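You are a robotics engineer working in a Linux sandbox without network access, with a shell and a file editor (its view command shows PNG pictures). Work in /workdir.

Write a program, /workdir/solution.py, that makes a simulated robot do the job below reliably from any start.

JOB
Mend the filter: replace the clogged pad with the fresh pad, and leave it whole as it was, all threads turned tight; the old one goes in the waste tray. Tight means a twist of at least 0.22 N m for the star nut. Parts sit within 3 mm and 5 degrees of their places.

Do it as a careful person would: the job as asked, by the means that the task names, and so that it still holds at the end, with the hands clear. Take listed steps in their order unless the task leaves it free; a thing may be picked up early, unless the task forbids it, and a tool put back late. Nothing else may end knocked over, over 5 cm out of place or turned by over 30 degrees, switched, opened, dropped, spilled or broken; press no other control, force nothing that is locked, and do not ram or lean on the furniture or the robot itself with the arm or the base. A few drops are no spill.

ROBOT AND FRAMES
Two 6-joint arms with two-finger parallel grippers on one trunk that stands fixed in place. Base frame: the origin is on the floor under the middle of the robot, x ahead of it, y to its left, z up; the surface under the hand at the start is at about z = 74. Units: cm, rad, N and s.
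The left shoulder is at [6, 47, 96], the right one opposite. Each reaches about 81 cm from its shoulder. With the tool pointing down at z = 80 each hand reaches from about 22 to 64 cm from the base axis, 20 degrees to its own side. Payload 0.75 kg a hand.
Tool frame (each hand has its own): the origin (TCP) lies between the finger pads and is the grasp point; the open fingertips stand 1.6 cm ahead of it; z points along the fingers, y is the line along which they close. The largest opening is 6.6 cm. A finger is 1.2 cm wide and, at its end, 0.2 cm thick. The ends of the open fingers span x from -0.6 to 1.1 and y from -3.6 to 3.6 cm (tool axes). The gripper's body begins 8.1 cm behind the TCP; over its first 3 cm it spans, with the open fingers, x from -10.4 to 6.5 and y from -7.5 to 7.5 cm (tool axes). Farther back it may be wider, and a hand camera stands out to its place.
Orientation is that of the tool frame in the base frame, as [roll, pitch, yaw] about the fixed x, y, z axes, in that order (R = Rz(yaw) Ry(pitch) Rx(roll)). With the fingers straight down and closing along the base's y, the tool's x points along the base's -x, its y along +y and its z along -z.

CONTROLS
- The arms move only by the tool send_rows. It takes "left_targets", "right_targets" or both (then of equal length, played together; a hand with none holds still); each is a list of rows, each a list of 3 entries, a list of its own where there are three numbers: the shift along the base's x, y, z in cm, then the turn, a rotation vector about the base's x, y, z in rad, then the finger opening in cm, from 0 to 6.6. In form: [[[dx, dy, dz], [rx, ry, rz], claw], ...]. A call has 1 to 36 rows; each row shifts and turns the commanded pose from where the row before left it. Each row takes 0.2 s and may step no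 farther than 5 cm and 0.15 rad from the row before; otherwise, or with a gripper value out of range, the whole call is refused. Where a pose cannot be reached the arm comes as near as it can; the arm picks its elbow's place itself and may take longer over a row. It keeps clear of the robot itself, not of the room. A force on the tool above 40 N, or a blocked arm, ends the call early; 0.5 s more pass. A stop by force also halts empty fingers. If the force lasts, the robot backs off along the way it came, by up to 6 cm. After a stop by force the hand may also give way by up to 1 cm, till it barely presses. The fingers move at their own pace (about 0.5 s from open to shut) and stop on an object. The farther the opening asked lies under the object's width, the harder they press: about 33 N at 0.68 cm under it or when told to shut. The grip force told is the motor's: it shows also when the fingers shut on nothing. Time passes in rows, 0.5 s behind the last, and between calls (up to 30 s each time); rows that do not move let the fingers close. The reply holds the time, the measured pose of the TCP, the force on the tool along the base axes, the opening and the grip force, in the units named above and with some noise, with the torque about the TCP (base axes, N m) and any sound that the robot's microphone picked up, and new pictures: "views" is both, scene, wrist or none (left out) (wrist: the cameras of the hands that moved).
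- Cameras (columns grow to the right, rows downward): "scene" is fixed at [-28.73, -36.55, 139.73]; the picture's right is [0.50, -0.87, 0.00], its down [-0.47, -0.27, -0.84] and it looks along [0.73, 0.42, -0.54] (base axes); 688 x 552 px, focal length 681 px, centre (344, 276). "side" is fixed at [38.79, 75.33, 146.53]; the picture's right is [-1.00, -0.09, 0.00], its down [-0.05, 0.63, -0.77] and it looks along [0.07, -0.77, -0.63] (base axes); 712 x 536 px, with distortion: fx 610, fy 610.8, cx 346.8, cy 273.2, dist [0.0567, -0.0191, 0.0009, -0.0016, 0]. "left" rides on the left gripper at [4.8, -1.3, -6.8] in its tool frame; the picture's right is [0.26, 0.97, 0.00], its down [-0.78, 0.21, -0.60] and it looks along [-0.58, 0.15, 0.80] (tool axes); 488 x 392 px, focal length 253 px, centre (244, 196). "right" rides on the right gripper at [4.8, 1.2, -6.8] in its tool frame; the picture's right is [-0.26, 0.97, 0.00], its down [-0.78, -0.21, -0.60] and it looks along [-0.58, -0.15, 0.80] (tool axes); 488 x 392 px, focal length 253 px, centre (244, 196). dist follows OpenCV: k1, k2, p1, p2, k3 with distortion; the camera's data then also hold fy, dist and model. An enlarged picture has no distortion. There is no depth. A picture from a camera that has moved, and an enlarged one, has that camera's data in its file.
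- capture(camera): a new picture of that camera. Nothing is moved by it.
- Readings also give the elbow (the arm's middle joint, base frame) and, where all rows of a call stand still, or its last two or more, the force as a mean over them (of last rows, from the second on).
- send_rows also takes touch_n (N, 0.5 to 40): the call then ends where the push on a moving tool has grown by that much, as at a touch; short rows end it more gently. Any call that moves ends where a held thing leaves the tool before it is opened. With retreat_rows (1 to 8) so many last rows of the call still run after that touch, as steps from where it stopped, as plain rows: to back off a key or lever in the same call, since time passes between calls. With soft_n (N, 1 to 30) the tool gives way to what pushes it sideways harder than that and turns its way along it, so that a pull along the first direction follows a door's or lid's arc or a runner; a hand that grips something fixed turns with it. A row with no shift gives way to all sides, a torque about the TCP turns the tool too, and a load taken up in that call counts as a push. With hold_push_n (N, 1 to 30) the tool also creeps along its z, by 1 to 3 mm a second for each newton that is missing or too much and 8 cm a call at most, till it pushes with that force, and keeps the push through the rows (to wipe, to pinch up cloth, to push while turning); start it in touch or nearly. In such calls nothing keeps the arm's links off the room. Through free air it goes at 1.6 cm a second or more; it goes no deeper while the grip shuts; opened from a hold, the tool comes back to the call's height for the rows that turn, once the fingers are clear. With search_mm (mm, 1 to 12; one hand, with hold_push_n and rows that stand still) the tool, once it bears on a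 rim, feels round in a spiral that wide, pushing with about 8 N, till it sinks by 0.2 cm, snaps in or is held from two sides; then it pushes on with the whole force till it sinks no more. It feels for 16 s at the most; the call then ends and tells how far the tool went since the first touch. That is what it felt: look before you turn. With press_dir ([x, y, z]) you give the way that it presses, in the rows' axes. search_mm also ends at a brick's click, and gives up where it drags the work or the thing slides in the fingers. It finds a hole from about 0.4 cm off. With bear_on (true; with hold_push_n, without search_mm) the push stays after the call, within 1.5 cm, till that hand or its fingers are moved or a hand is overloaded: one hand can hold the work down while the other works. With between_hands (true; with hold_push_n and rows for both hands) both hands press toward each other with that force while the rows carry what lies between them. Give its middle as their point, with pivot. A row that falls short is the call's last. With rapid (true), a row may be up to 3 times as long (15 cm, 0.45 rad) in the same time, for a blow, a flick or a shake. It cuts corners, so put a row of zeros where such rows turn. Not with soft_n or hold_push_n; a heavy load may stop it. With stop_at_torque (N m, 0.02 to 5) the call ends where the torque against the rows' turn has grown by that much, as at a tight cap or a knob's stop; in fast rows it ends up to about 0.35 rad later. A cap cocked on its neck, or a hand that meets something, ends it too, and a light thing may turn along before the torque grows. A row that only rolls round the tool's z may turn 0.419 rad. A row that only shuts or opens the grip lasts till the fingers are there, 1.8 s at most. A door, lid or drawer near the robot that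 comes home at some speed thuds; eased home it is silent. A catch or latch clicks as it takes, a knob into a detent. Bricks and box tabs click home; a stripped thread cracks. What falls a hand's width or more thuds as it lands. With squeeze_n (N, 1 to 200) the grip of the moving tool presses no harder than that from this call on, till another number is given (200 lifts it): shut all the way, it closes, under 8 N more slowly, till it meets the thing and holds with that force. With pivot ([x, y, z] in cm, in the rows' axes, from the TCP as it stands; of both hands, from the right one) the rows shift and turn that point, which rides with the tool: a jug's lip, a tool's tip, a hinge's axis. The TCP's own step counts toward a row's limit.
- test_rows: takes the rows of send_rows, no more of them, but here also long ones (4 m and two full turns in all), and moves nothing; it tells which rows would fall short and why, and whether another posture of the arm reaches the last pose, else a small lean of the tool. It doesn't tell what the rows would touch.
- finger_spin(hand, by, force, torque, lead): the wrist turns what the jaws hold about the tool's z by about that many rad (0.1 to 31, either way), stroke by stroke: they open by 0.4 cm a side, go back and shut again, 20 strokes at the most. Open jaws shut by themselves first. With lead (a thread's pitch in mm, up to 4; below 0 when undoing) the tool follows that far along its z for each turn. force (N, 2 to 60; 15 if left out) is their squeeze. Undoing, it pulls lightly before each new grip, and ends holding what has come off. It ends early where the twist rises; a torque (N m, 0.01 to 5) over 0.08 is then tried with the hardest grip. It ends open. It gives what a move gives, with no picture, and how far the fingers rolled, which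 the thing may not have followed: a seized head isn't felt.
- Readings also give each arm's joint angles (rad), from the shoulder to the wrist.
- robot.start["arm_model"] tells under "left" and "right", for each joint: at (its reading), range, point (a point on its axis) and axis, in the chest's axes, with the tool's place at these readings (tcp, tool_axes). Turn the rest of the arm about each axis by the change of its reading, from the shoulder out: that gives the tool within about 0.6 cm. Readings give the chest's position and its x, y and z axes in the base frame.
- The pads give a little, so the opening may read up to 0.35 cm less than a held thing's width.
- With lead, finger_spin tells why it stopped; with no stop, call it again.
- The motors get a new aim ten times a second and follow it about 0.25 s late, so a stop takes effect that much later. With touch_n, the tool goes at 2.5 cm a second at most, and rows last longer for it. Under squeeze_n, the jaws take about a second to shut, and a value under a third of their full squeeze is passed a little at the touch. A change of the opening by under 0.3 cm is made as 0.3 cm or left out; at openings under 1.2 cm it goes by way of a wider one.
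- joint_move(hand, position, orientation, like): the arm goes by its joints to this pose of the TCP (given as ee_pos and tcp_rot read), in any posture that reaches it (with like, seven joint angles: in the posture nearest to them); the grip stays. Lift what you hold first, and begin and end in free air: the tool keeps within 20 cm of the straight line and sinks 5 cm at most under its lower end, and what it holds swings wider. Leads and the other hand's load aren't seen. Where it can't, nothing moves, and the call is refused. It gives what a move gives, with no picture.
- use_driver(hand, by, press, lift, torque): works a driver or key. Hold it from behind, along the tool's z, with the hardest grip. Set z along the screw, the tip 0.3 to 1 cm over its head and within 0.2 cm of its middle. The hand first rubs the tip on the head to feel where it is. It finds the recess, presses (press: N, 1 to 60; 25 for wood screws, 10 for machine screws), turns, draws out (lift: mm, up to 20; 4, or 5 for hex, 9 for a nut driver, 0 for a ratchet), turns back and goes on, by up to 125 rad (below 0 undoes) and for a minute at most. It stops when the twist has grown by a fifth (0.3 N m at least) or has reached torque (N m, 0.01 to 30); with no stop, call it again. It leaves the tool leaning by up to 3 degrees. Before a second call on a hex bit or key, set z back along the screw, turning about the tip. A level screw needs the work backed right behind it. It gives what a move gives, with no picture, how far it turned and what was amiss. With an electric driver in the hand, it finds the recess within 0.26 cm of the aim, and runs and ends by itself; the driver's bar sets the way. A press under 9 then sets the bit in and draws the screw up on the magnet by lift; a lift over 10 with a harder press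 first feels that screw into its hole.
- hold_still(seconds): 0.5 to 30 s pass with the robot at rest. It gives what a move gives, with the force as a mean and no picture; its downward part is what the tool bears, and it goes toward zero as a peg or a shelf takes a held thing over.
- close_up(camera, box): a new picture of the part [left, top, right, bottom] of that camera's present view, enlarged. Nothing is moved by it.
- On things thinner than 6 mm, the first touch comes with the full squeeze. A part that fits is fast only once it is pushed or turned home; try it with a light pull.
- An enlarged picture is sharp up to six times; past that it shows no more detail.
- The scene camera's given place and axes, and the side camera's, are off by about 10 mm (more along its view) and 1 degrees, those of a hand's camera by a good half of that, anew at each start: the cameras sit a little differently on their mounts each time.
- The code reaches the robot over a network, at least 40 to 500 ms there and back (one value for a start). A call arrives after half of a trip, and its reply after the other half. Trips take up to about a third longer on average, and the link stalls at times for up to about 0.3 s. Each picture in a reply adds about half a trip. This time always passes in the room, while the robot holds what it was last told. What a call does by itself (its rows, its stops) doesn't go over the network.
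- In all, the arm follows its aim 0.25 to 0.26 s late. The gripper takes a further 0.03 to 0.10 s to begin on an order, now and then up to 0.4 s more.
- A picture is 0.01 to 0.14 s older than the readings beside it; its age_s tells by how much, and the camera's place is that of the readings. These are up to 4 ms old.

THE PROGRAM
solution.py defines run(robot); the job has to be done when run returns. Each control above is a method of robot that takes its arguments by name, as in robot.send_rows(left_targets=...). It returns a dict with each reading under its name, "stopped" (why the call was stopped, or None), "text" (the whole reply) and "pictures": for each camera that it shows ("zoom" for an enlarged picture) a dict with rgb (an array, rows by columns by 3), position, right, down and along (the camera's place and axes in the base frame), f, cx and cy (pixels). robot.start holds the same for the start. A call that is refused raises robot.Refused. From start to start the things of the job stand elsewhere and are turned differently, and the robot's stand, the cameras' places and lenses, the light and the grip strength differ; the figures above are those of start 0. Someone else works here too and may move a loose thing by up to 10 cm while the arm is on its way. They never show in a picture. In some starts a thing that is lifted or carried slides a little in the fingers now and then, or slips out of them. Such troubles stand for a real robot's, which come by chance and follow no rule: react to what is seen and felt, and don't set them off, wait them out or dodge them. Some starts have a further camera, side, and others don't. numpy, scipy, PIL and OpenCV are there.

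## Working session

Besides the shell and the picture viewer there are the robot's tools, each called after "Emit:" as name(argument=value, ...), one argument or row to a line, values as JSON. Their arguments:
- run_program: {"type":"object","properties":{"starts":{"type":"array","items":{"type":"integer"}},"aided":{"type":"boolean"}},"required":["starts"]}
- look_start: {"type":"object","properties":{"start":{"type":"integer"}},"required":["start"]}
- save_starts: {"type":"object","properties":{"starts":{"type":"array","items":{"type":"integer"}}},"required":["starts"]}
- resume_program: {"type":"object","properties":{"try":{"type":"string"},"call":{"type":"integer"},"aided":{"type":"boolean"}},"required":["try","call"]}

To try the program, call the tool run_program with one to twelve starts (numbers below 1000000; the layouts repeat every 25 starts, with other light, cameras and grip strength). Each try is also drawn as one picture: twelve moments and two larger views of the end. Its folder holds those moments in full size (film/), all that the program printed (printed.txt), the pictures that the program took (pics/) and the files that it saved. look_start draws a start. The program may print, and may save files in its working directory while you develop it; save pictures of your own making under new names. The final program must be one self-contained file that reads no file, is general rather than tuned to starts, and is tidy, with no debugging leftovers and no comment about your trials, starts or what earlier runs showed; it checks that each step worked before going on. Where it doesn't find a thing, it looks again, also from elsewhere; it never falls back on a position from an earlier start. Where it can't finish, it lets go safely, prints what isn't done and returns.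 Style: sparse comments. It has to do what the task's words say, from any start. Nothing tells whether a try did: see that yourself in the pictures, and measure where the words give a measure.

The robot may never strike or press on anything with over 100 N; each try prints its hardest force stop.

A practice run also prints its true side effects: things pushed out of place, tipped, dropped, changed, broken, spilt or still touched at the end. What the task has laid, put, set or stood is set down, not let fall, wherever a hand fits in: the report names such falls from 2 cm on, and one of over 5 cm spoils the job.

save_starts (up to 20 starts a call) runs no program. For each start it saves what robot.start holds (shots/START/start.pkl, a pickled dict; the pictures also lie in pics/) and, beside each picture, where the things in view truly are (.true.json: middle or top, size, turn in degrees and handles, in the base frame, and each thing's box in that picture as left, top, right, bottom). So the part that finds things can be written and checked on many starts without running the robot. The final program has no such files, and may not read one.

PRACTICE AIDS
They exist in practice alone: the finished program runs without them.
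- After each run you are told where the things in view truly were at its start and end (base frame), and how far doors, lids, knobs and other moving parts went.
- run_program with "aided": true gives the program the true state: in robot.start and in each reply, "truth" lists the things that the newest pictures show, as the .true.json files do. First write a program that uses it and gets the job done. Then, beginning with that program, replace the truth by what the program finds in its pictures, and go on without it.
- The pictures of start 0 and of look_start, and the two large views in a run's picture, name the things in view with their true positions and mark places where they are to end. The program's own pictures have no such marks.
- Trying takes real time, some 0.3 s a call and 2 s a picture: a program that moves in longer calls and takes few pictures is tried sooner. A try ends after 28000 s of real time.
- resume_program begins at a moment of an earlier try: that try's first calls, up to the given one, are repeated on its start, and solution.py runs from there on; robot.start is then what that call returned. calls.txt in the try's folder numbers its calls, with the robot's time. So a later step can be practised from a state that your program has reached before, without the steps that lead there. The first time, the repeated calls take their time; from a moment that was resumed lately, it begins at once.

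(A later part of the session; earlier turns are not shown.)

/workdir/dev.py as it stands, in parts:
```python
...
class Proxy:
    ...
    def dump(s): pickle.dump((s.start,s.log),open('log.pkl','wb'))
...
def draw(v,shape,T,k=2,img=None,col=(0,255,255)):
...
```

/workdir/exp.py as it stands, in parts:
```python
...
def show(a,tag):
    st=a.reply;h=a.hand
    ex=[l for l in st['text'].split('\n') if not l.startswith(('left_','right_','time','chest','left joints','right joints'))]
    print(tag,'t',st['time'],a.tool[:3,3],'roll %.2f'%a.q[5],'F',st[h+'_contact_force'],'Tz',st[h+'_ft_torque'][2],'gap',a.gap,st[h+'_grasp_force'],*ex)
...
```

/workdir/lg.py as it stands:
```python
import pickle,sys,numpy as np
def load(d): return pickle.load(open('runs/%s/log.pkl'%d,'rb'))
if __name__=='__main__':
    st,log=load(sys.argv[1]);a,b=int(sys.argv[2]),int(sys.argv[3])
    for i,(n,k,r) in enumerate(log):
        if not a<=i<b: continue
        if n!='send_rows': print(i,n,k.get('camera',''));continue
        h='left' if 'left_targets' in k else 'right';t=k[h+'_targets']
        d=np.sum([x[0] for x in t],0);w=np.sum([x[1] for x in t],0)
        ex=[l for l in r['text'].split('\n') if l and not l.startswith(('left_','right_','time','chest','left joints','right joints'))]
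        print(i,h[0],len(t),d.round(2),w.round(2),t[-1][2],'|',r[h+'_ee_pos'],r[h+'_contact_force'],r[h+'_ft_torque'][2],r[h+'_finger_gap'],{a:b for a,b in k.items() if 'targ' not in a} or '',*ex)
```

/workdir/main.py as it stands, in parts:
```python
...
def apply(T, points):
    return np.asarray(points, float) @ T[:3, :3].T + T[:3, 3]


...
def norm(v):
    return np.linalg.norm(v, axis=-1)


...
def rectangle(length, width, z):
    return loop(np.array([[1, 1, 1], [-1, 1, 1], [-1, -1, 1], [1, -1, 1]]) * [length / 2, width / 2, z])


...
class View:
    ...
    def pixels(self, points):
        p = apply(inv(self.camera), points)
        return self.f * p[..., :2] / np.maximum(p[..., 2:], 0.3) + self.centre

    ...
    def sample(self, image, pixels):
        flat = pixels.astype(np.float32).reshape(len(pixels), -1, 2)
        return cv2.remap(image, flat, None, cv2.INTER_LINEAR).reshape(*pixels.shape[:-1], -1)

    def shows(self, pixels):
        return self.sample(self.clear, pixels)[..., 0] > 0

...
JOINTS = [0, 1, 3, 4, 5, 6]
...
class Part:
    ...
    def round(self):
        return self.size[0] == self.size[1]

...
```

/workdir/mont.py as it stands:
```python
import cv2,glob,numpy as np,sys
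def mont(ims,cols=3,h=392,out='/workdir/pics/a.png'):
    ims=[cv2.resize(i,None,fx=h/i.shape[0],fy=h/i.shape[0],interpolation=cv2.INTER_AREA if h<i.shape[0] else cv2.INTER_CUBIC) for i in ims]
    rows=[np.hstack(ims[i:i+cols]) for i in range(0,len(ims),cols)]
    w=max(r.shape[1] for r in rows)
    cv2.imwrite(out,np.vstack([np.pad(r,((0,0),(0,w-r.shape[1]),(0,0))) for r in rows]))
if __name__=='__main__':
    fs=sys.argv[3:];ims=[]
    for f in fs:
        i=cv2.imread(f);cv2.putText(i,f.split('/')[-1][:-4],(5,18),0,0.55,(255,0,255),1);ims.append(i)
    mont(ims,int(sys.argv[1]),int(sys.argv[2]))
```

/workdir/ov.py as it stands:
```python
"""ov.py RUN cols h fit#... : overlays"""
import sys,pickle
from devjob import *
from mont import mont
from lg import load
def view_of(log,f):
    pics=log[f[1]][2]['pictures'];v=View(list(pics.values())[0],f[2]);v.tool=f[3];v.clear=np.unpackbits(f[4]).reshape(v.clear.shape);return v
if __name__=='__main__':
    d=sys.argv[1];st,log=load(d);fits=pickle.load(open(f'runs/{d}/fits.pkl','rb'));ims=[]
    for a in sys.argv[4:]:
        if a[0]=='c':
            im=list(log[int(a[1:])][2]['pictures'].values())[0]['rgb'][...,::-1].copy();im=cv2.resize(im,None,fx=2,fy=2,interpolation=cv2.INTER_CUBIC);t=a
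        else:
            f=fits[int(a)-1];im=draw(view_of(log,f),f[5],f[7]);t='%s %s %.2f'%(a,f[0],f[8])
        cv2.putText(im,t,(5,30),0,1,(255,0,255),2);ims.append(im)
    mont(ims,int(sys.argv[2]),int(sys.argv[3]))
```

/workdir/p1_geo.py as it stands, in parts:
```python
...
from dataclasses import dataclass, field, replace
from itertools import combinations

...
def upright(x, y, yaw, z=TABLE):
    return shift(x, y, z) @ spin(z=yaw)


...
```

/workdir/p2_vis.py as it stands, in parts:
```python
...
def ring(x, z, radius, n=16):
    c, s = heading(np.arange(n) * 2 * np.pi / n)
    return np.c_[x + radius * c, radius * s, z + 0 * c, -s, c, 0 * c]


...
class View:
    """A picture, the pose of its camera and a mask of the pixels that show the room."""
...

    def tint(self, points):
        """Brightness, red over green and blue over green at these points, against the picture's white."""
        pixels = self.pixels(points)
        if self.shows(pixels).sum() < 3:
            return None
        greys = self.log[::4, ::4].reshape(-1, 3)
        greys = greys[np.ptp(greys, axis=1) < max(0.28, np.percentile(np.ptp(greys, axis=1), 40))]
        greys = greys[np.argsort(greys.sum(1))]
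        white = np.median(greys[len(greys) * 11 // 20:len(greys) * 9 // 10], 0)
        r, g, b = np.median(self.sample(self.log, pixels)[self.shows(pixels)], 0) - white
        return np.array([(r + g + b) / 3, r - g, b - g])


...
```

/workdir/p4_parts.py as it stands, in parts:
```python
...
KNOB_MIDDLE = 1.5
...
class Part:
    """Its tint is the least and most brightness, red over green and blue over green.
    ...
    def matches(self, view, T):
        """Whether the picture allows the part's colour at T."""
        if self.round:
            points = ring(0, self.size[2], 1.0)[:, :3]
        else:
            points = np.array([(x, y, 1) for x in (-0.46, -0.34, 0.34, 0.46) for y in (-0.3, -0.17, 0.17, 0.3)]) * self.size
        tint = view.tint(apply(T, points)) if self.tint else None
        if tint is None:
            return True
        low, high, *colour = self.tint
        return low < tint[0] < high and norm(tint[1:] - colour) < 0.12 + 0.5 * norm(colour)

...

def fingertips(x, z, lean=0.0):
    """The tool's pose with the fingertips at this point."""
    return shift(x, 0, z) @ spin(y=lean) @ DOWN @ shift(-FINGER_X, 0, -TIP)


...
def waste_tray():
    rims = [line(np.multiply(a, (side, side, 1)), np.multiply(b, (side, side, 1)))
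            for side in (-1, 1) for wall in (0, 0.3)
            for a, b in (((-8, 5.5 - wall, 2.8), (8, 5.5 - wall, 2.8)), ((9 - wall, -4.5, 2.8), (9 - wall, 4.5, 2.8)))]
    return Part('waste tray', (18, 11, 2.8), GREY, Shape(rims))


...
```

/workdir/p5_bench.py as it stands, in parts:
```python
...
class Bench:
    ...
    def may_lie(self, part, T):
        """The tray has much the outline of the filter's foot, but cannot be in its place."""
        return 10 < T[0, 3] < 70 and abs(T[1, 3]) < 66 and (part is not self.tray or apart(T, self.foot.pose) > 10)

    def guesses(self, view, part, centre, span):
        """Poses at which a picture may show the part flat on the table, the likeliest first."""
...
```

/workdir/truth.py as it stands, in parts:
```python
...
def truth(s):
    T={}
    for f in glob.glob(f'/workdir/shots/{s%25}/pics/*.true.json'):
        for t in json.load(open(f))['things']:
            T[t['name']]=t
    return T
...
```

```bash
cd /workdir && grep -n "tray" runs/019_start0/trace.txt | cut -c1-130 | head -50; for s in runs/019_start* runs/018_start*; do echo $s $(grep "fit#.*spot waste tray" $s/trace.txt | grep -v TINT | awk '{print $2, $6, $8}' | sort -k1,1 -k2,2r | awk '$1!=p{printf "%s:%s/%s ",$1,$2,$3; p=$1}' | head -c 200); done
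```

```text
35:find c36 waste tray
36:  fit#29 c40 spot waste tray q0.10 s-18 v0.94 [-0.1 -0.5 -0.1] [0.27 0.   0.12] TINT
37:  fit#30 c40 spot waste tray q0.10 s-18 v0.94 [-0.1 -0.5 -0.1] [0.27 0.   0.12] TINT
38:  fit#31 c40 spot waste tray q0.49 s14 v0.83 [-3.7 -0.2 -1.3] [0.28 0.52 0.26] 
39:  fit#32 c40 spot waste tray q0.16 s-2 v0.35 [ 0.  -0.   0.4] [-0.   -0.07 -0.01] 
40:  fit#33 c40 spot waste tray q0.31 s0 v0.81 [-1.8 -0.6 -0.8] [-0.32  0.57 -0.04] 
41:  fit#34 c40 spot waste tray q0.52 s16 v0.81 [-3.6  0.2  2.2] [0.07 0.33 0.3 ] 
42:  fit#35 c40 spot waste tray q0.26 s-2 v0.44 [-0.   0.3  2. ] [-0.   -0.36  0.08] 
43:  fit#36 c40 spot waste tray q0.37 s3 v0.35 [-0.1  0.4  2.2] [-0.01 -0.25  0.07] 
132:       waste tray [57.0, -25.0, 75.4] -90.0 0
184:  fit#134 c360 spot waste tray q0.44 s10 v0.94 [0.5 0.7 1.2] [ 0.02 -0.7   0.08] 
185:  fit#135 c360 spot waste tray q0.44 s10 v0.94 [0.5 0.7 1.2] [ 0.02 -0.7   0.08] 
186:  fit#136 c360 spot waste tray q0.32 s0 v0.34 [ 0.   0.  -0.2] [-0.01 -0.06 -0.01] 
187:  fit#137 c360 spot waste tray q0.21 s-6 v0.94 [ 0.4 -0.  -0.9] [-0.03 -0.18 -0.02] 
188:  fit#138 c360 spot waste tray q0.34 s2 v0.45 [0.1 0.2 1.4] [ 0.02 -0.43  0.07] 
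189:  fit#139 c360 spot waste tray q0.44 s1 v0.18 [ 0.  -0.1  0.1] [-0.26 -0.    0.01] 
190:  fit#140 c360 spot waste tray q0.30 s0 v0.20 [ 0.  -0.1  0.1] [-0.26 -0.    0.01] 
191:  fit#141 c360 spot waste tray q0.30 s-0 v0.52 [-0.2  0.3 -1.7] [-0.04  0.26  0.02] 
192:pick c360 right clogged pad [70.   5.3 74.8] waste tray
197:put c389 right [70.   5.3 74.8] waste tray
210:       waste tray [57.0, -25.0, 75.4] -90.0 0
228:  fit#157 c410 spot waste tray q0.30 s0 v0.88 [0.5 0.6 2.8] [-0.06 -0.74  0.11] 
229:  fit#158 c410 spot waste tray q0.30 s0 v0.88 [0.5 0.6 2.8] [-0.06 -0.74  0.11] 
230:  fit#159 c410 spot waste tray q0.38 s1 v0.33 [ 0.  -0.  -0.2] [-0.   -0.13  0.  ] 
231:  fit#160 c410 spot waste tray q0.34 s0 v0.34 [ 0.  -0.   0.5] [ 0.   -0.01  0.  ] 
232:  fit#161 c410 spot waste tray q0.47 s12 v0.94 [ 1.4  0.3 -0.5] [ 0.21 -0.35 -0.04] 
233:  fit#162 c410 spot waste tray q0.30 s-0 v0.55 [-0.1 -0.1  0.7] [-0.01  0.53  0.08] 
234:  fit#163 c410 spot waste tray q0.30 s-0 v0.20 [-0.  -0.  -0.2] [-0.18  0.    0.01] 
235:Trying again: the waste tray is not where it should be.
247:       waste tray [57.0, -25.0, 75.4] -90.0 0
248:find c415 waste tray
249:  fit#164 c418 spot waste tray q0.36 s5 v0.87 [2.2 0.2 2.4] [-0.09 -0.1  -0.28] 
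250:  fit#165 c418 spot waste tray q0.36 s5 v0.87 [2.2 0.2 2.4] [-0.09 -0.1  -0.28] 
251:  fit#166 c418 spot waste tray q0.33 s2 v0.46 [-0.2 -0.2 -0.8] [-0.05 -0.28  0.1 ] 
252:  fit#167 c418 spot waste tray q0.40 s6 v0.42 [0.  0.3 1.9] [ 0.03 -0.36  0.09] 
253:  fit#168 c418 spot waste tray q0.33 s2 v0.83 [2.5 0.6 1.5] [ 0.01 -0.42 -0.14] 
254:  fit#169 c418 spot waste tray q0.33 s2 v0.53 [ 0.1 -0.3 -1.6] [ 0.01 -0.35  0.08] 
255:  fit#170 c418 spot waste tray q0.22 s-4 v0.31 [-0.   0.4  2.3] [ 0.01 -0.31  0.08] 
256:  fit#171 c418 spot waste tray q0.23 s-4 v0.43 [0.  0.1 0.7] [-0.01 -0.16  0.03] 
257:  fit#172 c422 spot waste tray q0.61 s26 v0.84 [-0.   0.2  2.5] [ 0.32 -1.47  0.05] 
258:  fit#173 c422 spot waste tray q0.61 s26 v0.84 [-0.   0.2  2.5] [ 0.32 -1.47  0.05] 
259:  fit#174 c422 spot waste tray q0.78 s39 v0.83 [ 0.3 -0.1 -1.4] [ 0.08  0.25 -0.  ] 
260:  fit#175 c422 spot waste tray q0.54 s20 v0.83 [0.6 0.  4.9] [-0.2  -0.71  0.13] 
261:  fit#176 c422 spot waste tray q0.59 s24 v0.85 [-0.1  0.1  6.5] [ 0.17  0.36 -0.07] 
262:  fit#177 c422 spot waste tray q0.25 s-5 v0.88 [ 0.7  0.  -0.3] [ 0.56 -0.85 -0.05] 
263:  fit#178 c422 spot waste tray q0.28 s-1 v0.81 [-0.1 -0.1 -1.8] [-0.04  0.2  -0.01] 
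264:  fit#179 c422 spot waste tray q0.31 s1 v0.84 [-0.1 -0.4 -4.7] [-0.05  0.04  0.06] 
266:  fit#180 c424 spot waste tray q0.78 s45 v0.87 [ 0.7 -0.4 -0. ] [-0.06  0.01 -0.02] 
267:pick c424 right clogged pad [ 57.1 -25.8  74.4] waste tray
272:put c434 right [ 57.1 -25.8  74.4] waste tray
runs/019_start0 c360:q0.44/v0.18 c40:q0.52/v0.81 c410:q0.47/v0.94 c418:q0.40/v0.42 c422:q0.78/v0.83 c424:q0.78/v0.87 c451:q0.78/v0.87
runs/019_start1 c39:q0.58/v0.89 c392:q0.63/v0.86 c423:q0.64/v0.83 c443:q0.64/v0.88
runs/019_start12 c26:q0.67/v0.92 c394:q0.66/v0.92 c423:q0.66/v0.91
runs/019_start14 c328:q0.66/v0.93 c346:q0.67/v0.92 c41:q0.46/v0.23 c43:q0.38/v1.00 c47:q0.43/v0.90 c49:q0.66/v0.92
runs/019_start16 c39:q0.58/v0.78
runs/019_start17 c347:q0.72/v0.86 c378:q0.70/v0.86 c39:q0.75/v0.88
runs/019_start19 c34:q0.71/v0.80 c351:q0.70/v0.92 c36:q0.71/v0.90 c437:q0.70/v0.90 c474:q0.71/v0.89 c493:q0.70/v0.90
runs/019_start21 c336:q0.59/v0.86 c41:q0.56/v0.86 c434:q0.59/v0.87 c470:q0.57/v0.88
runs/019_start22 c320:q0.73/v0.91 c342:q0.76/v0.91 c39:q0.78/v0.88
runs/019_start3 c41:q0.73/v0.97 c426:q0.73/v0.90 c443:q0.75/v0.88
runs/019_start7 c293:q0.59/v0.92 c318:q0.59/v0.92 c336:q0.62/v0.91 c39:q0.57/v1.00
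runs/019_start8 c322:q0.61/v0.91 c342:q0.62/v0.90 c39:q0.59/v0.93 c41:q0.61/v0.90
runs/018_start11 c290:q0.78/v0.87 c317:q0.80/v0.88 c40:q0.40/v0.43 c42:q0.62/v0.38 c47:q0.80/v0.85
runs/018_start15 c317:q0.55/v0.99 c339:q0.54/v0.99 c39:q0.57/v0.97
runs/018_start18 c275:q0.76/v0.88 c306:q0.78/v0.87 c39:q0.77/v0.84
runs/018_start20 c360:q0.66/v0.90 c39:q0.65/v0.88 c392:q0.67/v0.89
runs/018_start27 c315:q0.70/v0.85 c366:q0.72/v0.83 c388:q0.71/v0.83 c40:q0.62/v0.75 c42:q0.69/v0.85
runs/018_start34 c293:q0.73/v0.91 c312:q0.75/v0.92 c39:q0.78/v0.87
runs/018_start35 c320:q0.39/v0.43 c327:q0.39/v0.78 c331:q0.59/v0.81 c333:q0.48/v0.83 c335:q0.48/v0.84 c368:q0.47/v0.66 c375:q0.50/v0.56 c377:q0.39/v0.81 c381:q0.62/v0.80 c383:q0.67/v0.89 c44:q0.62/v0.94 c46:q0.44/v0.4
runs/018_start38 c39:q0.67/v0.81 c4973:q0.62/v0.90 c4991:q0.62/v0.84
runs/018_start41 c26:q0.63/v0.77 c28:q0.65/v0.89
runs/018_start42 c39:q0.72/v0.36
runs/018_start48 c26:q0.64/v0.82 c332:q0.59/v0.89 c351:q0.67/v0.82
runs/018_start49 c289:q0.71/v0.90 c310:q0.71/v0.90 c43:q0.69/v0.80 c45:q0.69/v0.91
```

```bash
cd /workdir && cat crop.py; python3 ov.py 019_start0 2 600 34 174 180 c37
```

```text
"""crop.py half cols RUN:fit# ... : enlarged crops round fits"""
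import sys,pickle
from ov import *
def crop(v,shape,T,half,t,size=375,guess=None):
    c=v.pixels(apply(T,(0,0,1.5))).round().astype(int);k=size/(2*half)
    M=np.array([[k,0,-k*(c[0]-half)],[0,k,-k*(c[1]-half)]]);im=cv2.warpAffine(v.rgb[...,::-1],M,(size,size),flags=cv2.INTER_CUBIC)
    for TT,col in ((T,(0,255,255)),):
        P,_=shape.seen_from(apply(inv(TT),v.camera[:3,3]))
        for u in v.pixels(apply(TT,P)):
            if v.shows(u[None])[0]:cv2.circle(im,tuple((M@np.r_[u,1]).round().astype(int)),1,col,-1)
    cv2.putText(im,t,(3,15),0,.5,(255,0,255),1);return im
if __name__=='__main__':
    ims=[];C={}
    for a in sys.argv[3:]:
        d,ns=a.split(':')
        st,log=load(d);fits=pickle.load(open(f'runs/{d}/fits.pkl','rb'))
        for n in ns.split(','):
            f=fits[int(n)-1];ims.append(crop(view_of(log,f),f[5],f[7],int(sys.argv[1]),'%s %s %.2f'%(d[9:],n,f[8])))
    mont(ims,int(sys.argv[2]),375)Traceback (most recent call last):
  File "/workdir/ov.py", line 12, in <module>
    im=list(log[int(a[1:])][2]['pictures'].values())[0]['rgb'][...,::-1].copy();im=cv2.resize(im,None,fx=2,fy=2,interpolation=cv2.INTER_CUBIC);t=a
       ~~~~~~~~~~~~~~~~~~~~~~~~~~~~~~~~~~~~~~~~~~~~~^^^
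IndexError: list index out of range
```

View /workdir/pics/a.png

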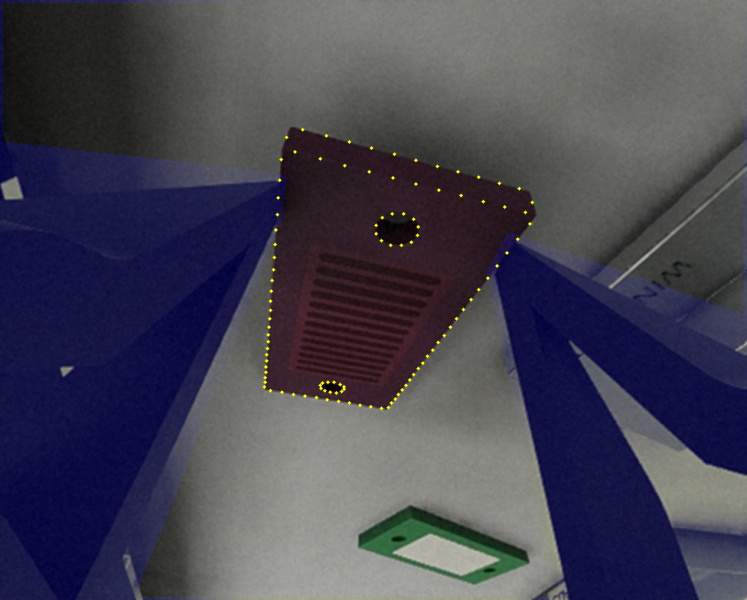

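```bash
cd /workdir && cat > ovm.py <<'E'
"""ovm.py cols h RUN:fit,fit ..."""
import sys
from ov import *
ims=[]
for a in sys.argv[3:]:
    d,ns=a.split(':');st,log=load(d);fits=pickle.load(open(f'runs/{d}/fits.pkl','rb'))
    for n in ns.split(','):
        f=fits[int(n)-1];im=draw(view_of(log,f),f[5],f[7]);cv2.putText(im,'%s %s %.2f'%(d[9:],n,f[8]),(5,30),0,1,(255,0,255),2);ims.append(im)
mont(ims,int(sys.argv[1]),int(sys.argv[2]))
E
n(){ grep "fit#.* $2 spot waste tray q$3" runs/$1/trace.txt | head -1 | sed 's/.*fit#\([0-9]*\).*/\1/'; }
python3 ovm.py 3 500 019_start0:34,180 018_start15:$(n 018_start15 c317 0.55) 019_start21:$(n 019_start21 c336 0.59) 019_start7:$(n 019_start7 c293 0.59) 019_start8:$(n 019_start8 c322 0.61)
```

```text
(no output)
```

View /workdir/pics/a.png

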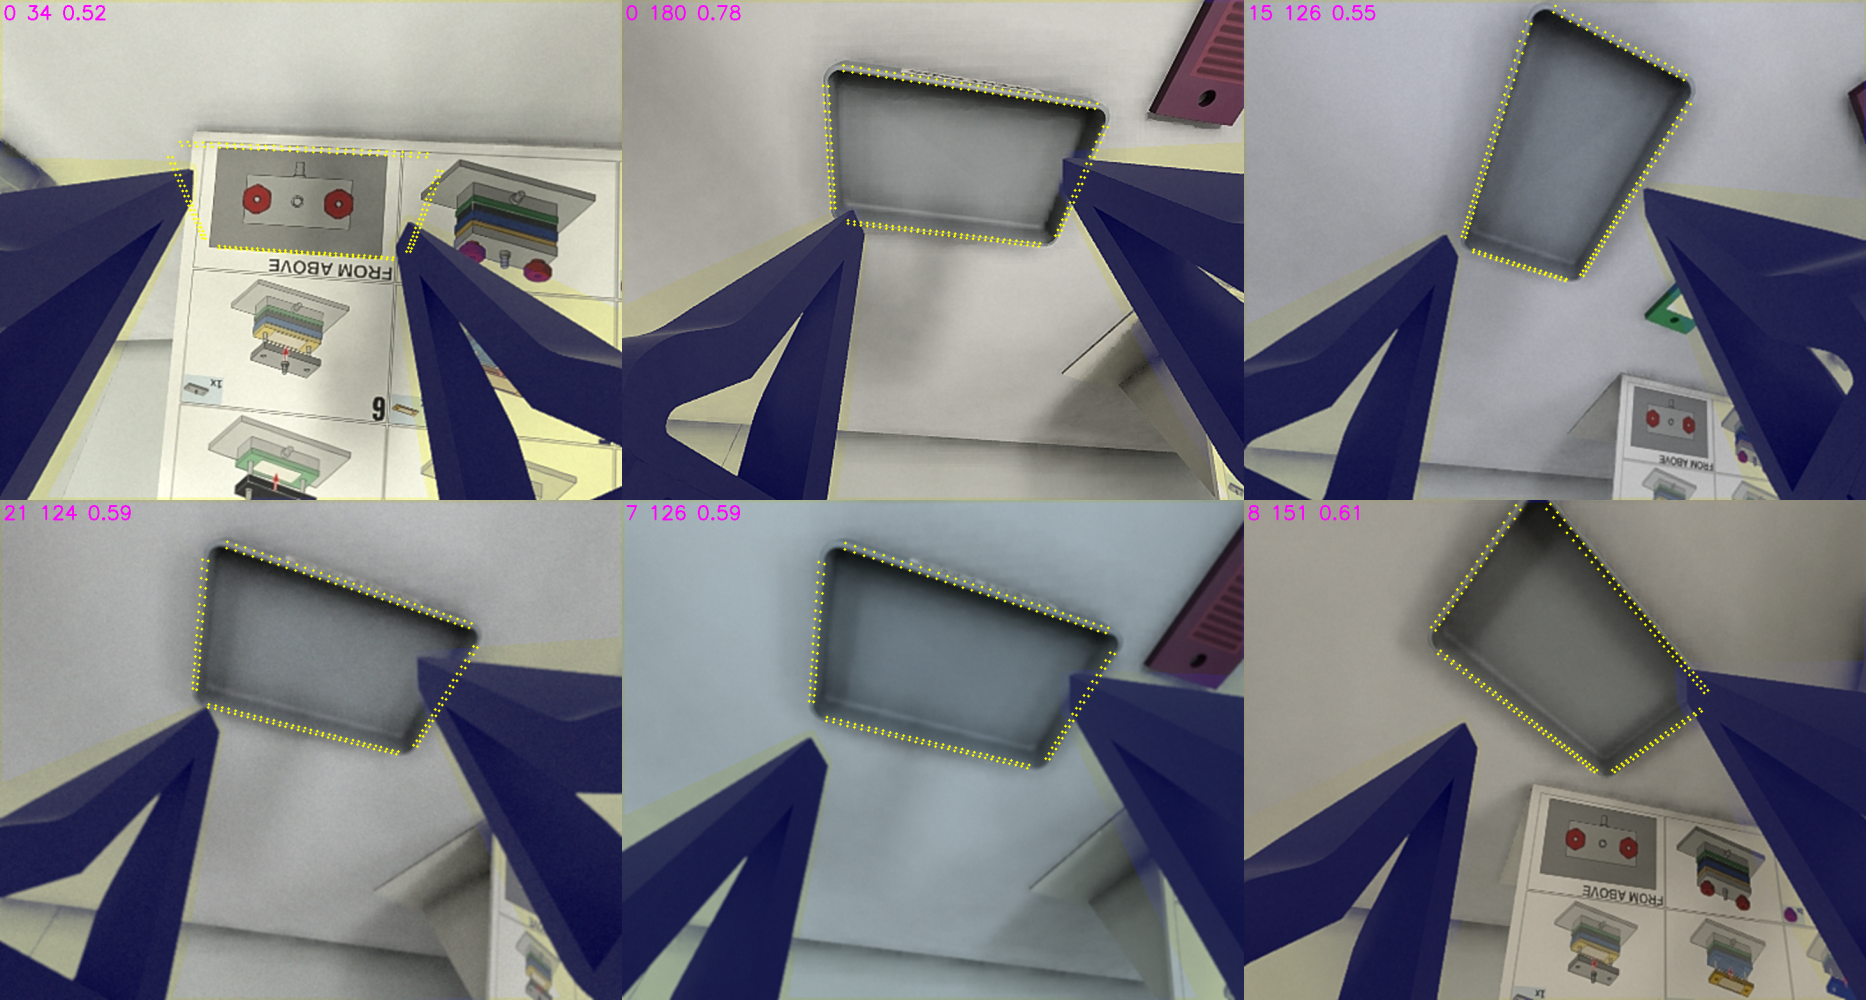

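```bash
cd /workdir && cat > t8.py <<'E'
import pickle,glob,re
from ov import *
def contrast(v,T,a=1.0,b=1.2):
    inner,outer=[],[]
    for x,y,nx,ny in [(x,s*5.5,0,s) for s in(-1,1) for x in np.linspace(-7,7,9)]+[(s*9,y,s,0) for s in(-1,1) for y in np.linspace(-3.5,3.5,5)]:
        inner.append((x-a*nx,y-a*ny,2.8));outer.append((x+b*nx,y+b*ny,2.8))
    pi,po=(v.pixels(apply(T,p)) for p in(inner,outer));ok=v.shows(pi)&v.shows(po)
    d=(v.sample(v.log,po)-v.sample(v.log,pi)).mean(1)[ok]
    return (np.mean(d>0.05),np.median(d),ok.sum()) if ok.sum()>3 else (np.nan,)*3
out=[]
for d in sorted(glob.glob('runs/01[89]_start*')):
    st,log=load(d[5:]);fits=pickle.load(open(d+'/fits.pkl','rb'))
    tr=[x for n,k,r in log for x in r.get('truth',[]) if x['name']=='waste tray']
    if not tr:continue
    c=np.array(tr[-1]['centre'][:2]);seen=set()
    for i,f in enumerate(fits):
        if f[0]=='spot waste tray' and f[8]>.42:
            e=norm(f[7][:2,3]-c);key=(f[1],round(f[8],2))
            if key in seen:continue
            seen.add(key);v=view_of(log,f)
            out.append((d[5:],i+1,e,f[8],*contrast(v,f[7]),f[7][0,3]))
pickle.dump(out,open('/tmp/tray.pkl','wb'))
T=[o for o in out if o[2]<2.5 and o[3]>.53];F=[o for o in out if o[2]>4]
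print(len(T),len(F))
for o in sorted(T,key=lambda o:o[4])[:10]:print('T',o[:2],np.array(o[2:]))
for o in sorted(F,key=lambda o:-np.nan_to_num(o[4]))[:14]:print('F',o[:2],np.array(o[2:]))
print([ (o[:2],round(o[4],2)) for o in F if o[0]=='019_start0'])
E
python3 t8.py; python3 crop.py 70 3 019_start12:255,256,259
```

```text
113 32
T ('019_start19', 36) [ 2.46  0.56  0.76  0.45 21.   56.68]
T ('018_start38', 301) [ 2.    0.53  0.86  0.28 21.   53.52]
T ('019_start17', 32) [ 1.48  0.55  0.92  0.39 25.   51.56]
T ('019_start1', 178) [ 0.61  0.64  0.95  0.48 21.   35.86]
T ('018_start48', 23) [ 1.17  0.54  0.95  0.38 22.   36.95]
T ('018_start48', 25) [ 1.26  0.64  0.95  0.43 22.   35.9 ]
T ('019_start12', 23) [ 0.65  0.65  0.96  0.51 24.   44.11]
T ('019_start12', 25) [ 0.65  0.66  0.96  0.51 24.   44.11]
T ('019_start12', 26) [ 0.89  0.67  0.96  0.52 24.   44.37]
T ('018_start11', 41) [ 0.93  0.8   1.    0.53 23.   51.09]
F ('018_start35', 190) [34.31  0.54  1.    0.36 23.   42.29]
F ('018_start35', 198) [34.16  0.48  1.    0.49 21.   42.96]
F ('018_start35', 206) [34.1   0.48  1.    0.47 22.   43.02]
F ('018_start35', 224) [34.39  0.46  1.    0.39 23.   43.06]
F ('018_start35', 232) [34.38  0.47  1.    0.4  22.   43.07]
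F ('018_start41', 38) [21.26  0.5   1.    0.22  7.   54.52]
F ('019_start14', 40) [ 6.53  0.46  1.    0.27  6.   48.42]
F ('018_start35', 204) [35.04  0.43  0.96  0.42 24.   43.34]
F ('018_start35', 196) [35.06  0.44  0.96  0.42 23.   43.28]
F ('018_start35', 191) [35.58  0.59  0.91  0.37 23.   42.74]
F ('018_start35', 253) [ 5.63  0.47  0.91  0.6  11.   60.71]
F ('018_start35', 52) [28.87  0.48  0.9   0.38 21.   48.96]
F ('018_start35', 208) [31.92  0.47  0.86  0.43 21.   42.28]
F ('018_start35', 199) [31.96  0.47  0.85  0.44 20.   42.2 ]
[(('019_start0', 31), np.float64(0.8)), (('019_start0', 34), np.float64(0.76)), (('019_start0', 134), np.float64(0.65)), (('019_start0', 161), np.float64(0.33))]
```

View /workdir/pics/a.png

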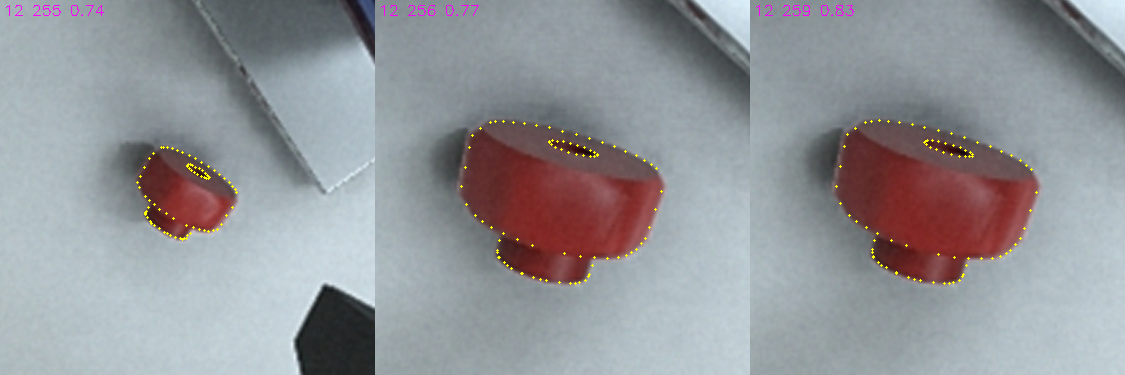

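```bash
cd /workdir && cat > t8.py <<'E'
import pickle,glob,re
from ov import *
def white(v):
    greys = v.log[::4, ::4].reshape(-1, 3)
    greys = greys[np.ptp(greys, axis=1) < max(0.28, np.percentile(np.ptp(greys, axis=1), 40))]
    greys = greys[np.argsort(greys.sum(1))]
    return np.median(greys[len(greys) * 11 // 20:len(greys) * 9 // 10], 0)
def meas(v,T):
    rim=rectangle(18,11,2.8)[:,:3]
    P=np.vstack([rim*(.89,.82,1),rim*(.75,.6,1),rim*(.4,.3,1)])
    p=v.pixels(apply(T,P));ok=v.shows(p)
    if ok.sum()<9:return (np.nan,)*3
    b=(v.sample(v.log,p)-white(v)).mean(1)[ok]
    po=v.pixels(apply(T,rim*(1.15,1.25,1)));o=(v.sample(v.log,po)-white(v)).mean(1)[v.shows(po)]
    return np.percentile(b,95),np.percentile(b,95)-np.percentile(o,70) if len(o) else np.nan,ok.mean()
try: data=pickle.load(open('/tmp/trayv.pkl','rb'))
except:
  data=[]
  for d in sorted(glob.glob('runs/01[89]_start*')):
    st,log=load(d[5:]);fits=pickle.load(open(d+'/fits.pkl','rb'))
    tr=[x for n,k,r in log for x in r.get('truth',[]) if x['name']=='waste tray']
    if not tr:continue
    c=np.array(tr[-1]['centre'][:2]);seen=set()
    for i,f in enumerate(fits):
        if f[0]=='spot waste tray' and f[8]>.42:
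            e=norm(f[7][:2,3]-c);key=(f[1],round(f[8],2))
            if key in seen:continue
            seen.add(key);v=view_of(log,f)
            data.append((d[5:],i+1,e,f[8],v,f[7]))
  pickle.dump(data,open('/tmp/trayv.pkl','wb'))
out=[(*o[:4],*meas(*o[4:]),o[5][0,3]) for o in data]
T=[o for o in out if o[2]<2.5 and o[3]>.53];F=[o for o in out if o[2]>4 and o[0]!='018_start35']
for o in sorted(T,key=lambda o:-o[5])[:10]:print('T',o[:2],np.array(o[2:]))
for o in sorted(F,key=lambda o:np.nan_to_num(o[5]))[:14]:print('F',o[:2],np.array(o[2:]))
E
python3 t8.py
```

```text
T ('018_start48', 23) [ 1.17  0.54 -0.21 -0.08  0.97 36.95]
T ('018_start48', 160) [ 0.84  0.59 -0.31 -0.12  0.96 36.84]
T ('019_start17', 32) [ 1.48  0.55 -0.11 -0.13  0.94 51.56]
T ('018_start48', 25) [ 1.26  0.64 -0.29 -0.15  0.93 35.9 ]
T ('019_start1', 156) [ 0.56  0.6  -0.22 -0.18  0.97 35.88]
T ('019_start1', 33) [ 0.74  0.54 -0.21 -0.18  0.96 36.15]
T ('019_start1', 31) [ 0.73  0.58 -0.21 -0.18  0.96 35.85]
T ('019_start0', 176) [ 1.87  0.59 -0.12 -0.18  0.93 57.14]
T ('019_start1', 176) [ 0.44  0.62 -0.22 -0.18  0.98 36.11]
T ('019_start1', 178) [ 0.61  0.64 -0.22 -0.18  0.97 35.86]
F ('018_start41', 38) [21.26  0.5  -0.27 -0.24  0.15 54.52]
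F ('019_start14', 40) [ 6.53  0.46 -0.24 -0.17  0.14 48.42]
F ('018_start11', 40) [31.52  0.62  0.    0.05  0.22 37.53]
F ('019_start14', 51) [32.53  0.43  0.06  0.07  0.97 68.29]
F ('019_start0', 31) [30.46  0.49  0.09  0.11  0.9  68.55]
F ('019_start0', 34) [32.85  0.52  0.09  0.11  0.95 69.31]
F ('019_start17', 35) [11.13  0.69  0.05  0.12  0.18 40.87]
F ('019_start0', 134) [32.91  0.44  0.07  0.16  1.   69.97]
F ('019_start0', 161) [31.88  0.47  0.05  0.18  0.99 70.39]
F ('019_start7', 132) [11.45  0.5   0.07  0.47  0.47 40.94]
F ('019_start19', 39) [11.28  0.62  0.12  0.6   0.43 45.89]
```

```bash
cd /workdir && python3 - <<'E'
def sub(f,a,b):
    s=open(f).read();assert s.count(a)==1,(f,a,s.count(a));open(f,'w').write(s.replace(a,b))
sub('p2_vis.py','''    def tint(self, points):
        """Brightness, red over green and blue over green at these points, against the picture's white."""
        pixels = self.pixels(points)
        if self.shows(pixels).sum() < 3:
            return None
        greys = self.log[::4, ::4].reshape(-1, 3)
        greys = greys[np.ptp(greys, axis=1) < max(0.28, np.percentile(np.ptp(greys, axis=1), 40))]
        greys = greys[np.argsort(greys.sum(1))]
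        white = np.median(greys[len(greys) * 11 // 20:len(greys) * 9 // 10], 0)
        r, g, b = np.median(self.sample(self.log, pixels)[self.shows(pixels)], 0) - white
        return np.array([(r + g + b) / 3, r - g, b - g])
''','''    @cached_property
    def white(self):
        greys = self.log[::4, ::4].reshape(-1, 3)
        greys = greys[np.ptp(greys, axis=1) < max(0.28, np.percentile(np.ptp(greys, axis=1), 40))]
        greys = greys[np.argsort(greys.sum(1))]
        return np.median(greys[len(greys) * 11 // 20:len(greys) * 9 // 10], 0)

    def tints(self, points):
        """Brightness, red over green and blue over green at those of these points that show."""
        pixels = self.pixels(points)
        r, g, b = (self.sample(self.log, pixels)[self.shows(pixels)] - self.white).T
        return np.c_[(r + g + b) / 3, r - g, b - g]
''')
sub('p1_geo.py','from itertools import','from functools import cached_property\nfrom itertools import')
sub('p4_parts.py','''            points = ring(0, self.size[2], 1.0)[:, :3]
''','''            points = ring(0, KNOB_MIDDLE, 1.1)[:, :3]
''')
sub('p4_parts.py','''        tint = view.tint(apply(T, points)) if self.tint else None
        if tint is None:
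            return True
        low, high, *colour = self.tint
''','''        tints = view.tints(apply(T, points))
        if self.tint is None or len(tints) < 3:
            return True
        tint, (low, high, *colour) = np.median(tints, 0), self.tint
''')
sub('p4_parts.py','''def fingertips(x, z, lean=0.0):''','''class Tray(Part):
    def matches(self, view, T):
        """Unlike print on paper, the tray has nothing in it that is as bright as the table."""
        inside = np.vstack([rectangle(*self.size)[:, :3] * (k, k - 0.08, 1) for k in (0.88, 0.7, 0.4)])
        bright = view.tints(apply(T, inside))[:, 0] > self.tint[1]
        return bright.sum() <= 0.05 * len(bright) and super().matches(view, T)


def fingertips(x, z, lean=0.0):''')
sub('p4_parts.py',"return Part('waste tray'","return Tray('waste tray'")
sub('p5_bench.py','10 < T[0, 3] < 70','10 < T[0, 3] < 67')
E
sh build.sh; cat truth.py; cat > t9.py <<'E'
import pickle,glob
from devjob import *
from truth import truth
from lg import load
class B(Bench):
    def __init__(s): s.tray=waste_tray();s.foot=Part('filter',(20,12,1.),None,None)
b=B()
def test(tag,pic,tr,ft):
    v=View(pic);b.foot.pose=upright(*ft,0);res=[]
    for cls in (Part,Tray):
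        b.tray.__class__=cls
        g=b.guesses(v,b.tray,(42,0),110);res.append(([i for i,T in enumerate(g) if norm(T[:2,3]-tr)<6]+[-1])[0]);res.append(len(g))
    print(tag,*res,end=' | ')
for s in range(25):
    st=pickle.load(open(f'shots/{s}/start.pkl','rb'));t=truth(s)
    test(s,st['pictures']['scene'],np.array(t['waste tray']['centre'][:2]),t['filter foot']['centre'][:2])
print()
for d in sorted(glob.glob('runs/01[89]_start*')):
    st,log=load(d[5:]);T={x['name']:x for n,k,r in [(0,0,st)]+log[:60] for x in r.get('truth',[])}
    sc=[r for n,k,r in log[:45] if n=='capture' and k['camera']=='scene']
    if 'waste tray' in T:test(d[14:],sc[-1]['pictures']['scene'],np.array(T['waste tray']['centre'][:2]),T['filter foot']['centre'][:2])
E
python3 t9.py
```

```text
import json,glob,numpy as np
def truth(s):
    T={}
    for f in glob.glob(f'/workdir/shots/{s%25}/pics/*.true.json'):
        for t in json.load(open(f))['things']:
            T[t['name']]=t
    return T
if __name__=='__main__':
  for s in range(25):
    T=truth(s);c=np.array(T['filter foot']['centre'][:2]);a=np.radians(T['filter foot']['yaw']);u=np.array([np.cos(a),np.sin(a)])
    L=np.array([6,47]);R=np.array([6,-47]);d=lambda p:'%.0f/%.0f'%(np.linalg.norm(p-L),np.linalg.norm(p-R))
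    rad=(c-L)/np.linalg.norm(c-L)
    print(s,c,T['filter foot']['yaw'],'mid',d(c),'nuts',d(c-4.8*u),d(c+4.8*u),'cos %.2f'%(rad@u),'pad',d(np.array(T['fresh pad']['centre'][:2])),'tray',d(np.array(T['scrap']['top'][:2])))
0 0 8 0 7 | 1 1 5 1 4 | 2 0 10 0 9 | 3 0 22 0 20 | 4 0 4 0 3 | 5 0 6 0 3 | 6 0 14 0 10 | 7 0 10 0 9 | 8 0 14 0 13 | 9 0 16 0 13 | Traceback (most recent call last):
  File "/workdir/t9.py", line 16, in <module>
    test(s,st['pictures']['scene'],np.array(t['waste tray']['centre'][:2]),t['filter foot']['centre'][:2])
                                            ~^^^^^^^^^^^^^^
KeyError: 'waste tray'
```

```bash
cd /workdir && sed -i "s/t\['waste tray'\]\['centre'\]/t['scrap']['top']/" t9.py && python3 t9.py
```

```text
0 0 8 0 7 | 1 1 5 1 4 | 2 0 10 0 9 | 3 0 22 0 20 | 4 0 4 0 3 | 5 0 6 0 3 | 6 0 14 0 10 | 7 0 10 0 9 | 8 0 14 0 13 | 9 0 16 0 13 | 10 0 7 0 7 | 11 0 9 0 7 | 12 0 9 0 7 | 13 0 11 0 8 | 14 0 10 0 8 | 15 0 9 0 8 | 16 0 19 0 19 | 17 0 13 0 10 | 18 0 14 0 11 | 19 0 8 0 7 | 20 0 9 0 6 | 21 0 15 0 11 | 22 0 5 0 5 | 23 0 8 0 7 | 24 0 6 0 6 | 
11 -1 5 -1 2 | 15 0 10 0 9 | 18 0 9 0 7 | 20 0 7 0 6 | 27 0 8 0 7 | 34 0 10 0 10 | 35 -1 10 -1 7 | 38 0 10 0 10 | 41 0 10 0 9 | 42 0 14 0 9 | 48 0 9 0 7 | 49 0 17 0 12 | 0 1 6 0 2 | 1 0 10 0 7 | 12 0 8 0 7 | 14 -1 3 -1 1 | 16 0 12 0 10 | 17 0 17 0 12 | 19 0 10 0 8 | 21 0 14 0 12 | 22 0 12 0 8 | 3 0 9 0 7 | 7 0 11 0 7 | 8 1 19 1 15 | 
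```

```bash
cd /workdir && python3 lg.py 019_start1 753 757 | cut -c1-220; grep -A14 "c757 None" runs/019_start1/trace.txt | grep "nut"; python3 lg.py 019_start16 135 138 | cut -c1-220;python3 lg.py 019_start16 161 163 | cut -c1-220; python3 ovm.py 3 500 019_start1:314,317 019_start16:85
```

```text
753 l 3 [ 0.29 -0.73  0.38] [-0.02 -0.01  0.02] 6.6 | [35.87, 19.53, 79.26] [-2.8, 3.0, 1.7] -0.1 6.6 
754 l 3 [-0.3   0.38  0.33] [ 0.01 -0.   -0.01] 6.6 | [35.73, 19.74, 79.14] [3.8, -1.9, -1.9] -0.02 6.6 
755 l 7 [-0.21  0.16 -3.67] [ 0.01  0.01 -0.  ] 6.6 | [35.59, 19.68, 76.03] [-1.0, 0.9, 3.0] 0.07 6.6 
756 l 2 [0. 0. 0.] [0. 0. 0.] 0.0 | [35.58, 19.71, 76.0] [-3.8, 2.8, 1.4] -0.02 0.0 
       star nut [31.0, 11.9, 75.1] -56.0 0
       star nut [44.0, 12.2, 84.6] -9.0 0
pick c765 left star nut [51.4 18.2 83.4] filter
  fit#321 c767 spot star nut q0.00 s-6 v1.00 [ 0. -0. -0.] [-0.01 -0.01  0.  ] TINT
135 l 3 [-0.42 -0.72 -0.18] [ 0.    0.01 -0.02] 6.6 | [54.55, 25.0, 86.09] [1.2, 2.3, 2.7] 0.07 6.6 
136 l 3 [-0.01 -0.29  0.04] [-0. -0. -0.] 6.6 | [54.5, 25.0, 85.96] [0.4, 3.0, 2.2] 0.13 6.6 
137 l 2 [0. 0. 0.] [0. 0. 0.] 0.0 | [54.82, 26.01, 85.84] [-2.0, 6.8, 6.0] 0.16 4.39 
161 l 8 [-0.29  0.28 -4.23] [0.01 0.01 0.01] 6.6 | [54.7, 24.77, 85.99] [1.6, 0.1, 3.3] -0.05 6.58 
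162 l 2 [0. 0. 0.] [0. 0. 0.] 0.0 | [54.82, 25.17, 85.88] [-1.7, 2.2, 4.1] -0.07 4.37 
```

View /workdir/pics/a.png

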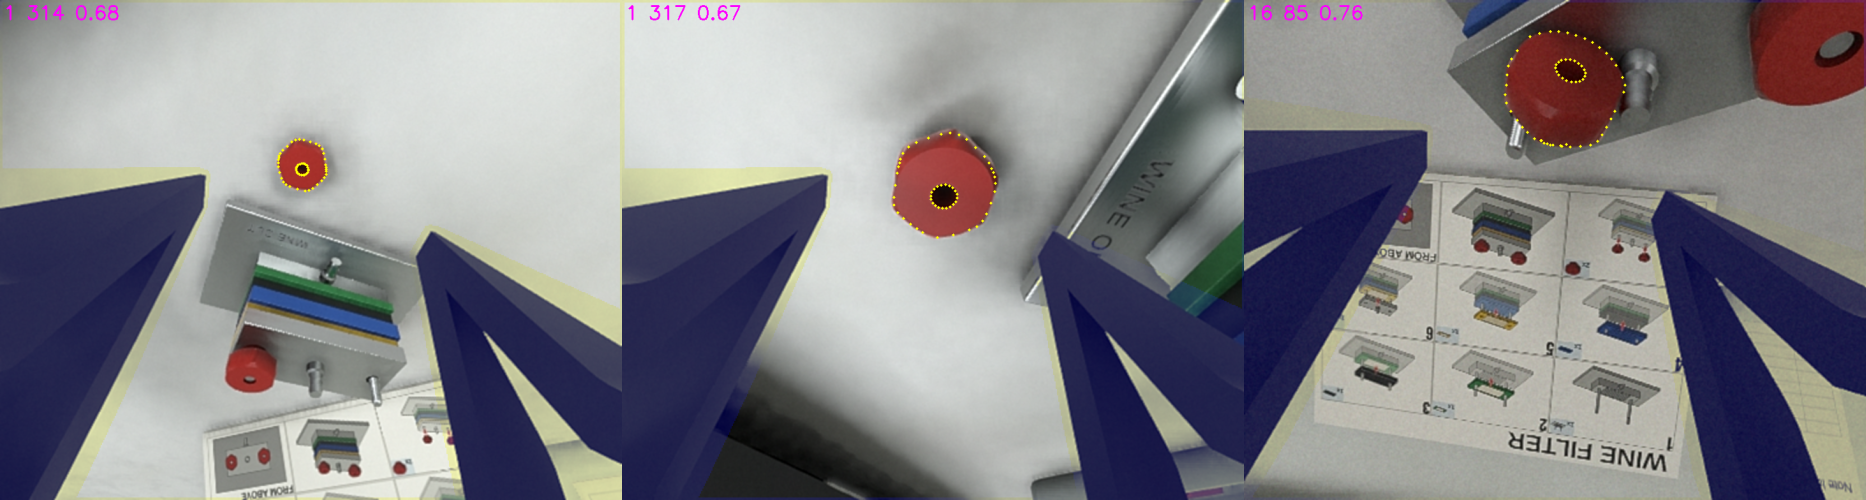

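```bash
cd /workdir && cat mock.py | head -80; python3 - <<'E'
import pickle
from main import *
class R: start=pickle.load(open('shots/0/start.pkl','rb'))
m=R.start['arm_model']['left'];print(np.array(m['range'])[JOINTS]);P=np.array(m['point'])[JOINTS];print(norm(P[2]-P[1]),norm(P[4]-P[2]))
E
```

```text
import sys,pickle,io,contextlib,traceback,time
import main
from main import *
from truth import truth
from multiprocessing import Pool
np.set_printoptions(precision=1,suppress=True,linewidth=200)
class Mock:
    Refused=OSError
    def __init__(s,k):
        s.start=pickle.load(open(f'shots/{k}/start.pkl','rb'));s.rep=dict(s.start,stopped=None,text='');s.C={};s.width=5.8;s.t=0;s.calls=0;s.n=0;s.pics=0;s.warn=[]
    def joint_move(s,hand,position,orientation,like):
        s.C[hand]=pose(Rotation.from_euler('xyz',orientation).as_matrix(),position);return s.rep
    def send_rows(s,**k):
        h='left' if 'left_targets' in k else 'right';a=s.job.arms[h=='right'];q=a.q;s.calls+=1
        assert 1<=len(k[h+'_targets'])<=36
        for dp,dr,c in k[h+'_targets']:
            roll=norm(np.cross(dr,s.C[h][:3,2]))<1e-3
            assert norm(dp)<=5 and norm(dr)<=(.419 if roll else .15),(dp,dr)
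            C=s.C[h];s.C[h]=pose(turn(dr)@C[:3,:3],C[:3,3]+dp);q=a.inverse(s.C[h],q);s.t+=.2
            if (q<a.limits[:,0]).any() or (q>a.limits[:,1]).any():s.warn.append('limit %s %s'%(h,q))
            if a.stretch(s.C[h])>60.6:s.warn.append('stretch %.1f'%a.stretch(s.C[h]))
        s.t+=.7;q=q-a.bias-FRICTION*a.slack;T=a.forward(q);j=np.zeros(7);j[JOINTS]=q
        s.rep=dict(s.rep,**{h+'_ee_pos':T[:3,3],h+'_tcp_rot':Rotation.from_matrix(T[:3,:3]).as_euler('xyz'),h+'_joint angles':j,h+'_finger_gap':c or s.width-.1,'stopped':None})
        if 'stop_at_torque' in k:
            s.n+=1
            if s.n%3==0:s.rep['stopped']='torque';s.C[h]=T
        s.rep[h+'_ft_torque']=[0,0,.5]
        return s.rep
    def capture(s,camera):
        s.pics+=1;p=dict(s.start['pictures'][camera])
        if camera!='scene':
            a=s.job.arms[camera=='right'];T=a.read@a.mount;p.update(position=T[:3,3],right=T[:3,0],down=T[:3,1],along=T[:3,2])
        return {'pictures':{camera:p}}
    def test_rows(s,**k):s.tests=getattr(s,'tests',0)+1;return {'text':''}
    def off(s,n):return ''
    def truth(s,*n):return []
Part.matches=lambda *a:True
main.fit=lambda view,shape,guess,*a:Fit(guess,1,.7,50,np.eye(6)*1e4)
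Arm.mark_fingers=lambda s:None
class MJ(Job):
    def guesses(s,view,part,c,span):
        if part.pose is not None:return []
        t=s.t[{'filter':'filter foot'}.get(part.name,part.name)];return [upright(*t['centre'][:2],t['yaw']*DEG)]
    def grasp(s,arm,part):s.robot.width=part.size[1];Job.grasp(s,arm,part)
    def bring_near(s):s.robot.width=5.8;Job.bring_near(s);s.out.append('slide%.1f'%apart(s.origin,s.foot.pose))
    def regrip(s,nut,tw):Job.regrip(s,nut,tw);return 0
    def best_grip(s,arm,part,*a):r=Job.best_grip(s,arm,part,*a);s.last=r[0];return r
    def pick(s,arm,part,places,into=None):
        r=Job.pick(s,arm,part,places,into);s.out.append('%s:%s%s%s'%(arm.hand[0],part.name[:3],'>%d,%d'%tuple(r[:2,3]) if into is None else '>'+into.name[0],'!%.0f'%s.last if s.last>3 else ''));return r
    def put_aside(s,arm):p=arm.load;Job.put_aside(s,arm);s.out.append('n%s'%p.pose[:3,3].round())
    def recover(s):raise KeyError('mishap')
    def step(s):
        assert len(s.out)<24
        return Job.step(s)
def one(k):
    cv2.setNumThreads(1);r=Mock(k);t0=time.time()
    with contextlib.redirect_stdout(io.StringIO()):
        j=MJ(r);r.job=j;j.t=truth(k);j.out=[]
        if 'waste tray' not in j.t:j.t['waste tray']=dict(centre=[55,-28],yaw=-90)
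        try:j.work()
        except Exception:j.out.append(traceback.format_exc()[-700:])
    return '%d t%d c%d p%d T%d %.0fs '%(k,r.t,r.calls,r.pics,getattr(r,'tests',0),time.time()-t0)+' '.join(o for o in j.out if '>f' not in o or '!' in o)+(' WARN %d %s'%(len(r.warn),r.warn[0]) if r.warn else '')
if __name__=='__main__':
    for r in Pool(2).imap(one,[int(a) for a in sys.argv[1:]] or range(25)):print(r,flush=True)
[[-3.05433  3.05433]
 [-1.81514  1.22173]
 [ 0.03491  3.10669]
 [-3.05433  3.05433]
 [-1.8326   2.19911]
 [-3.05433  3.05433]]
30.583436693739966 30.002434901187605
```

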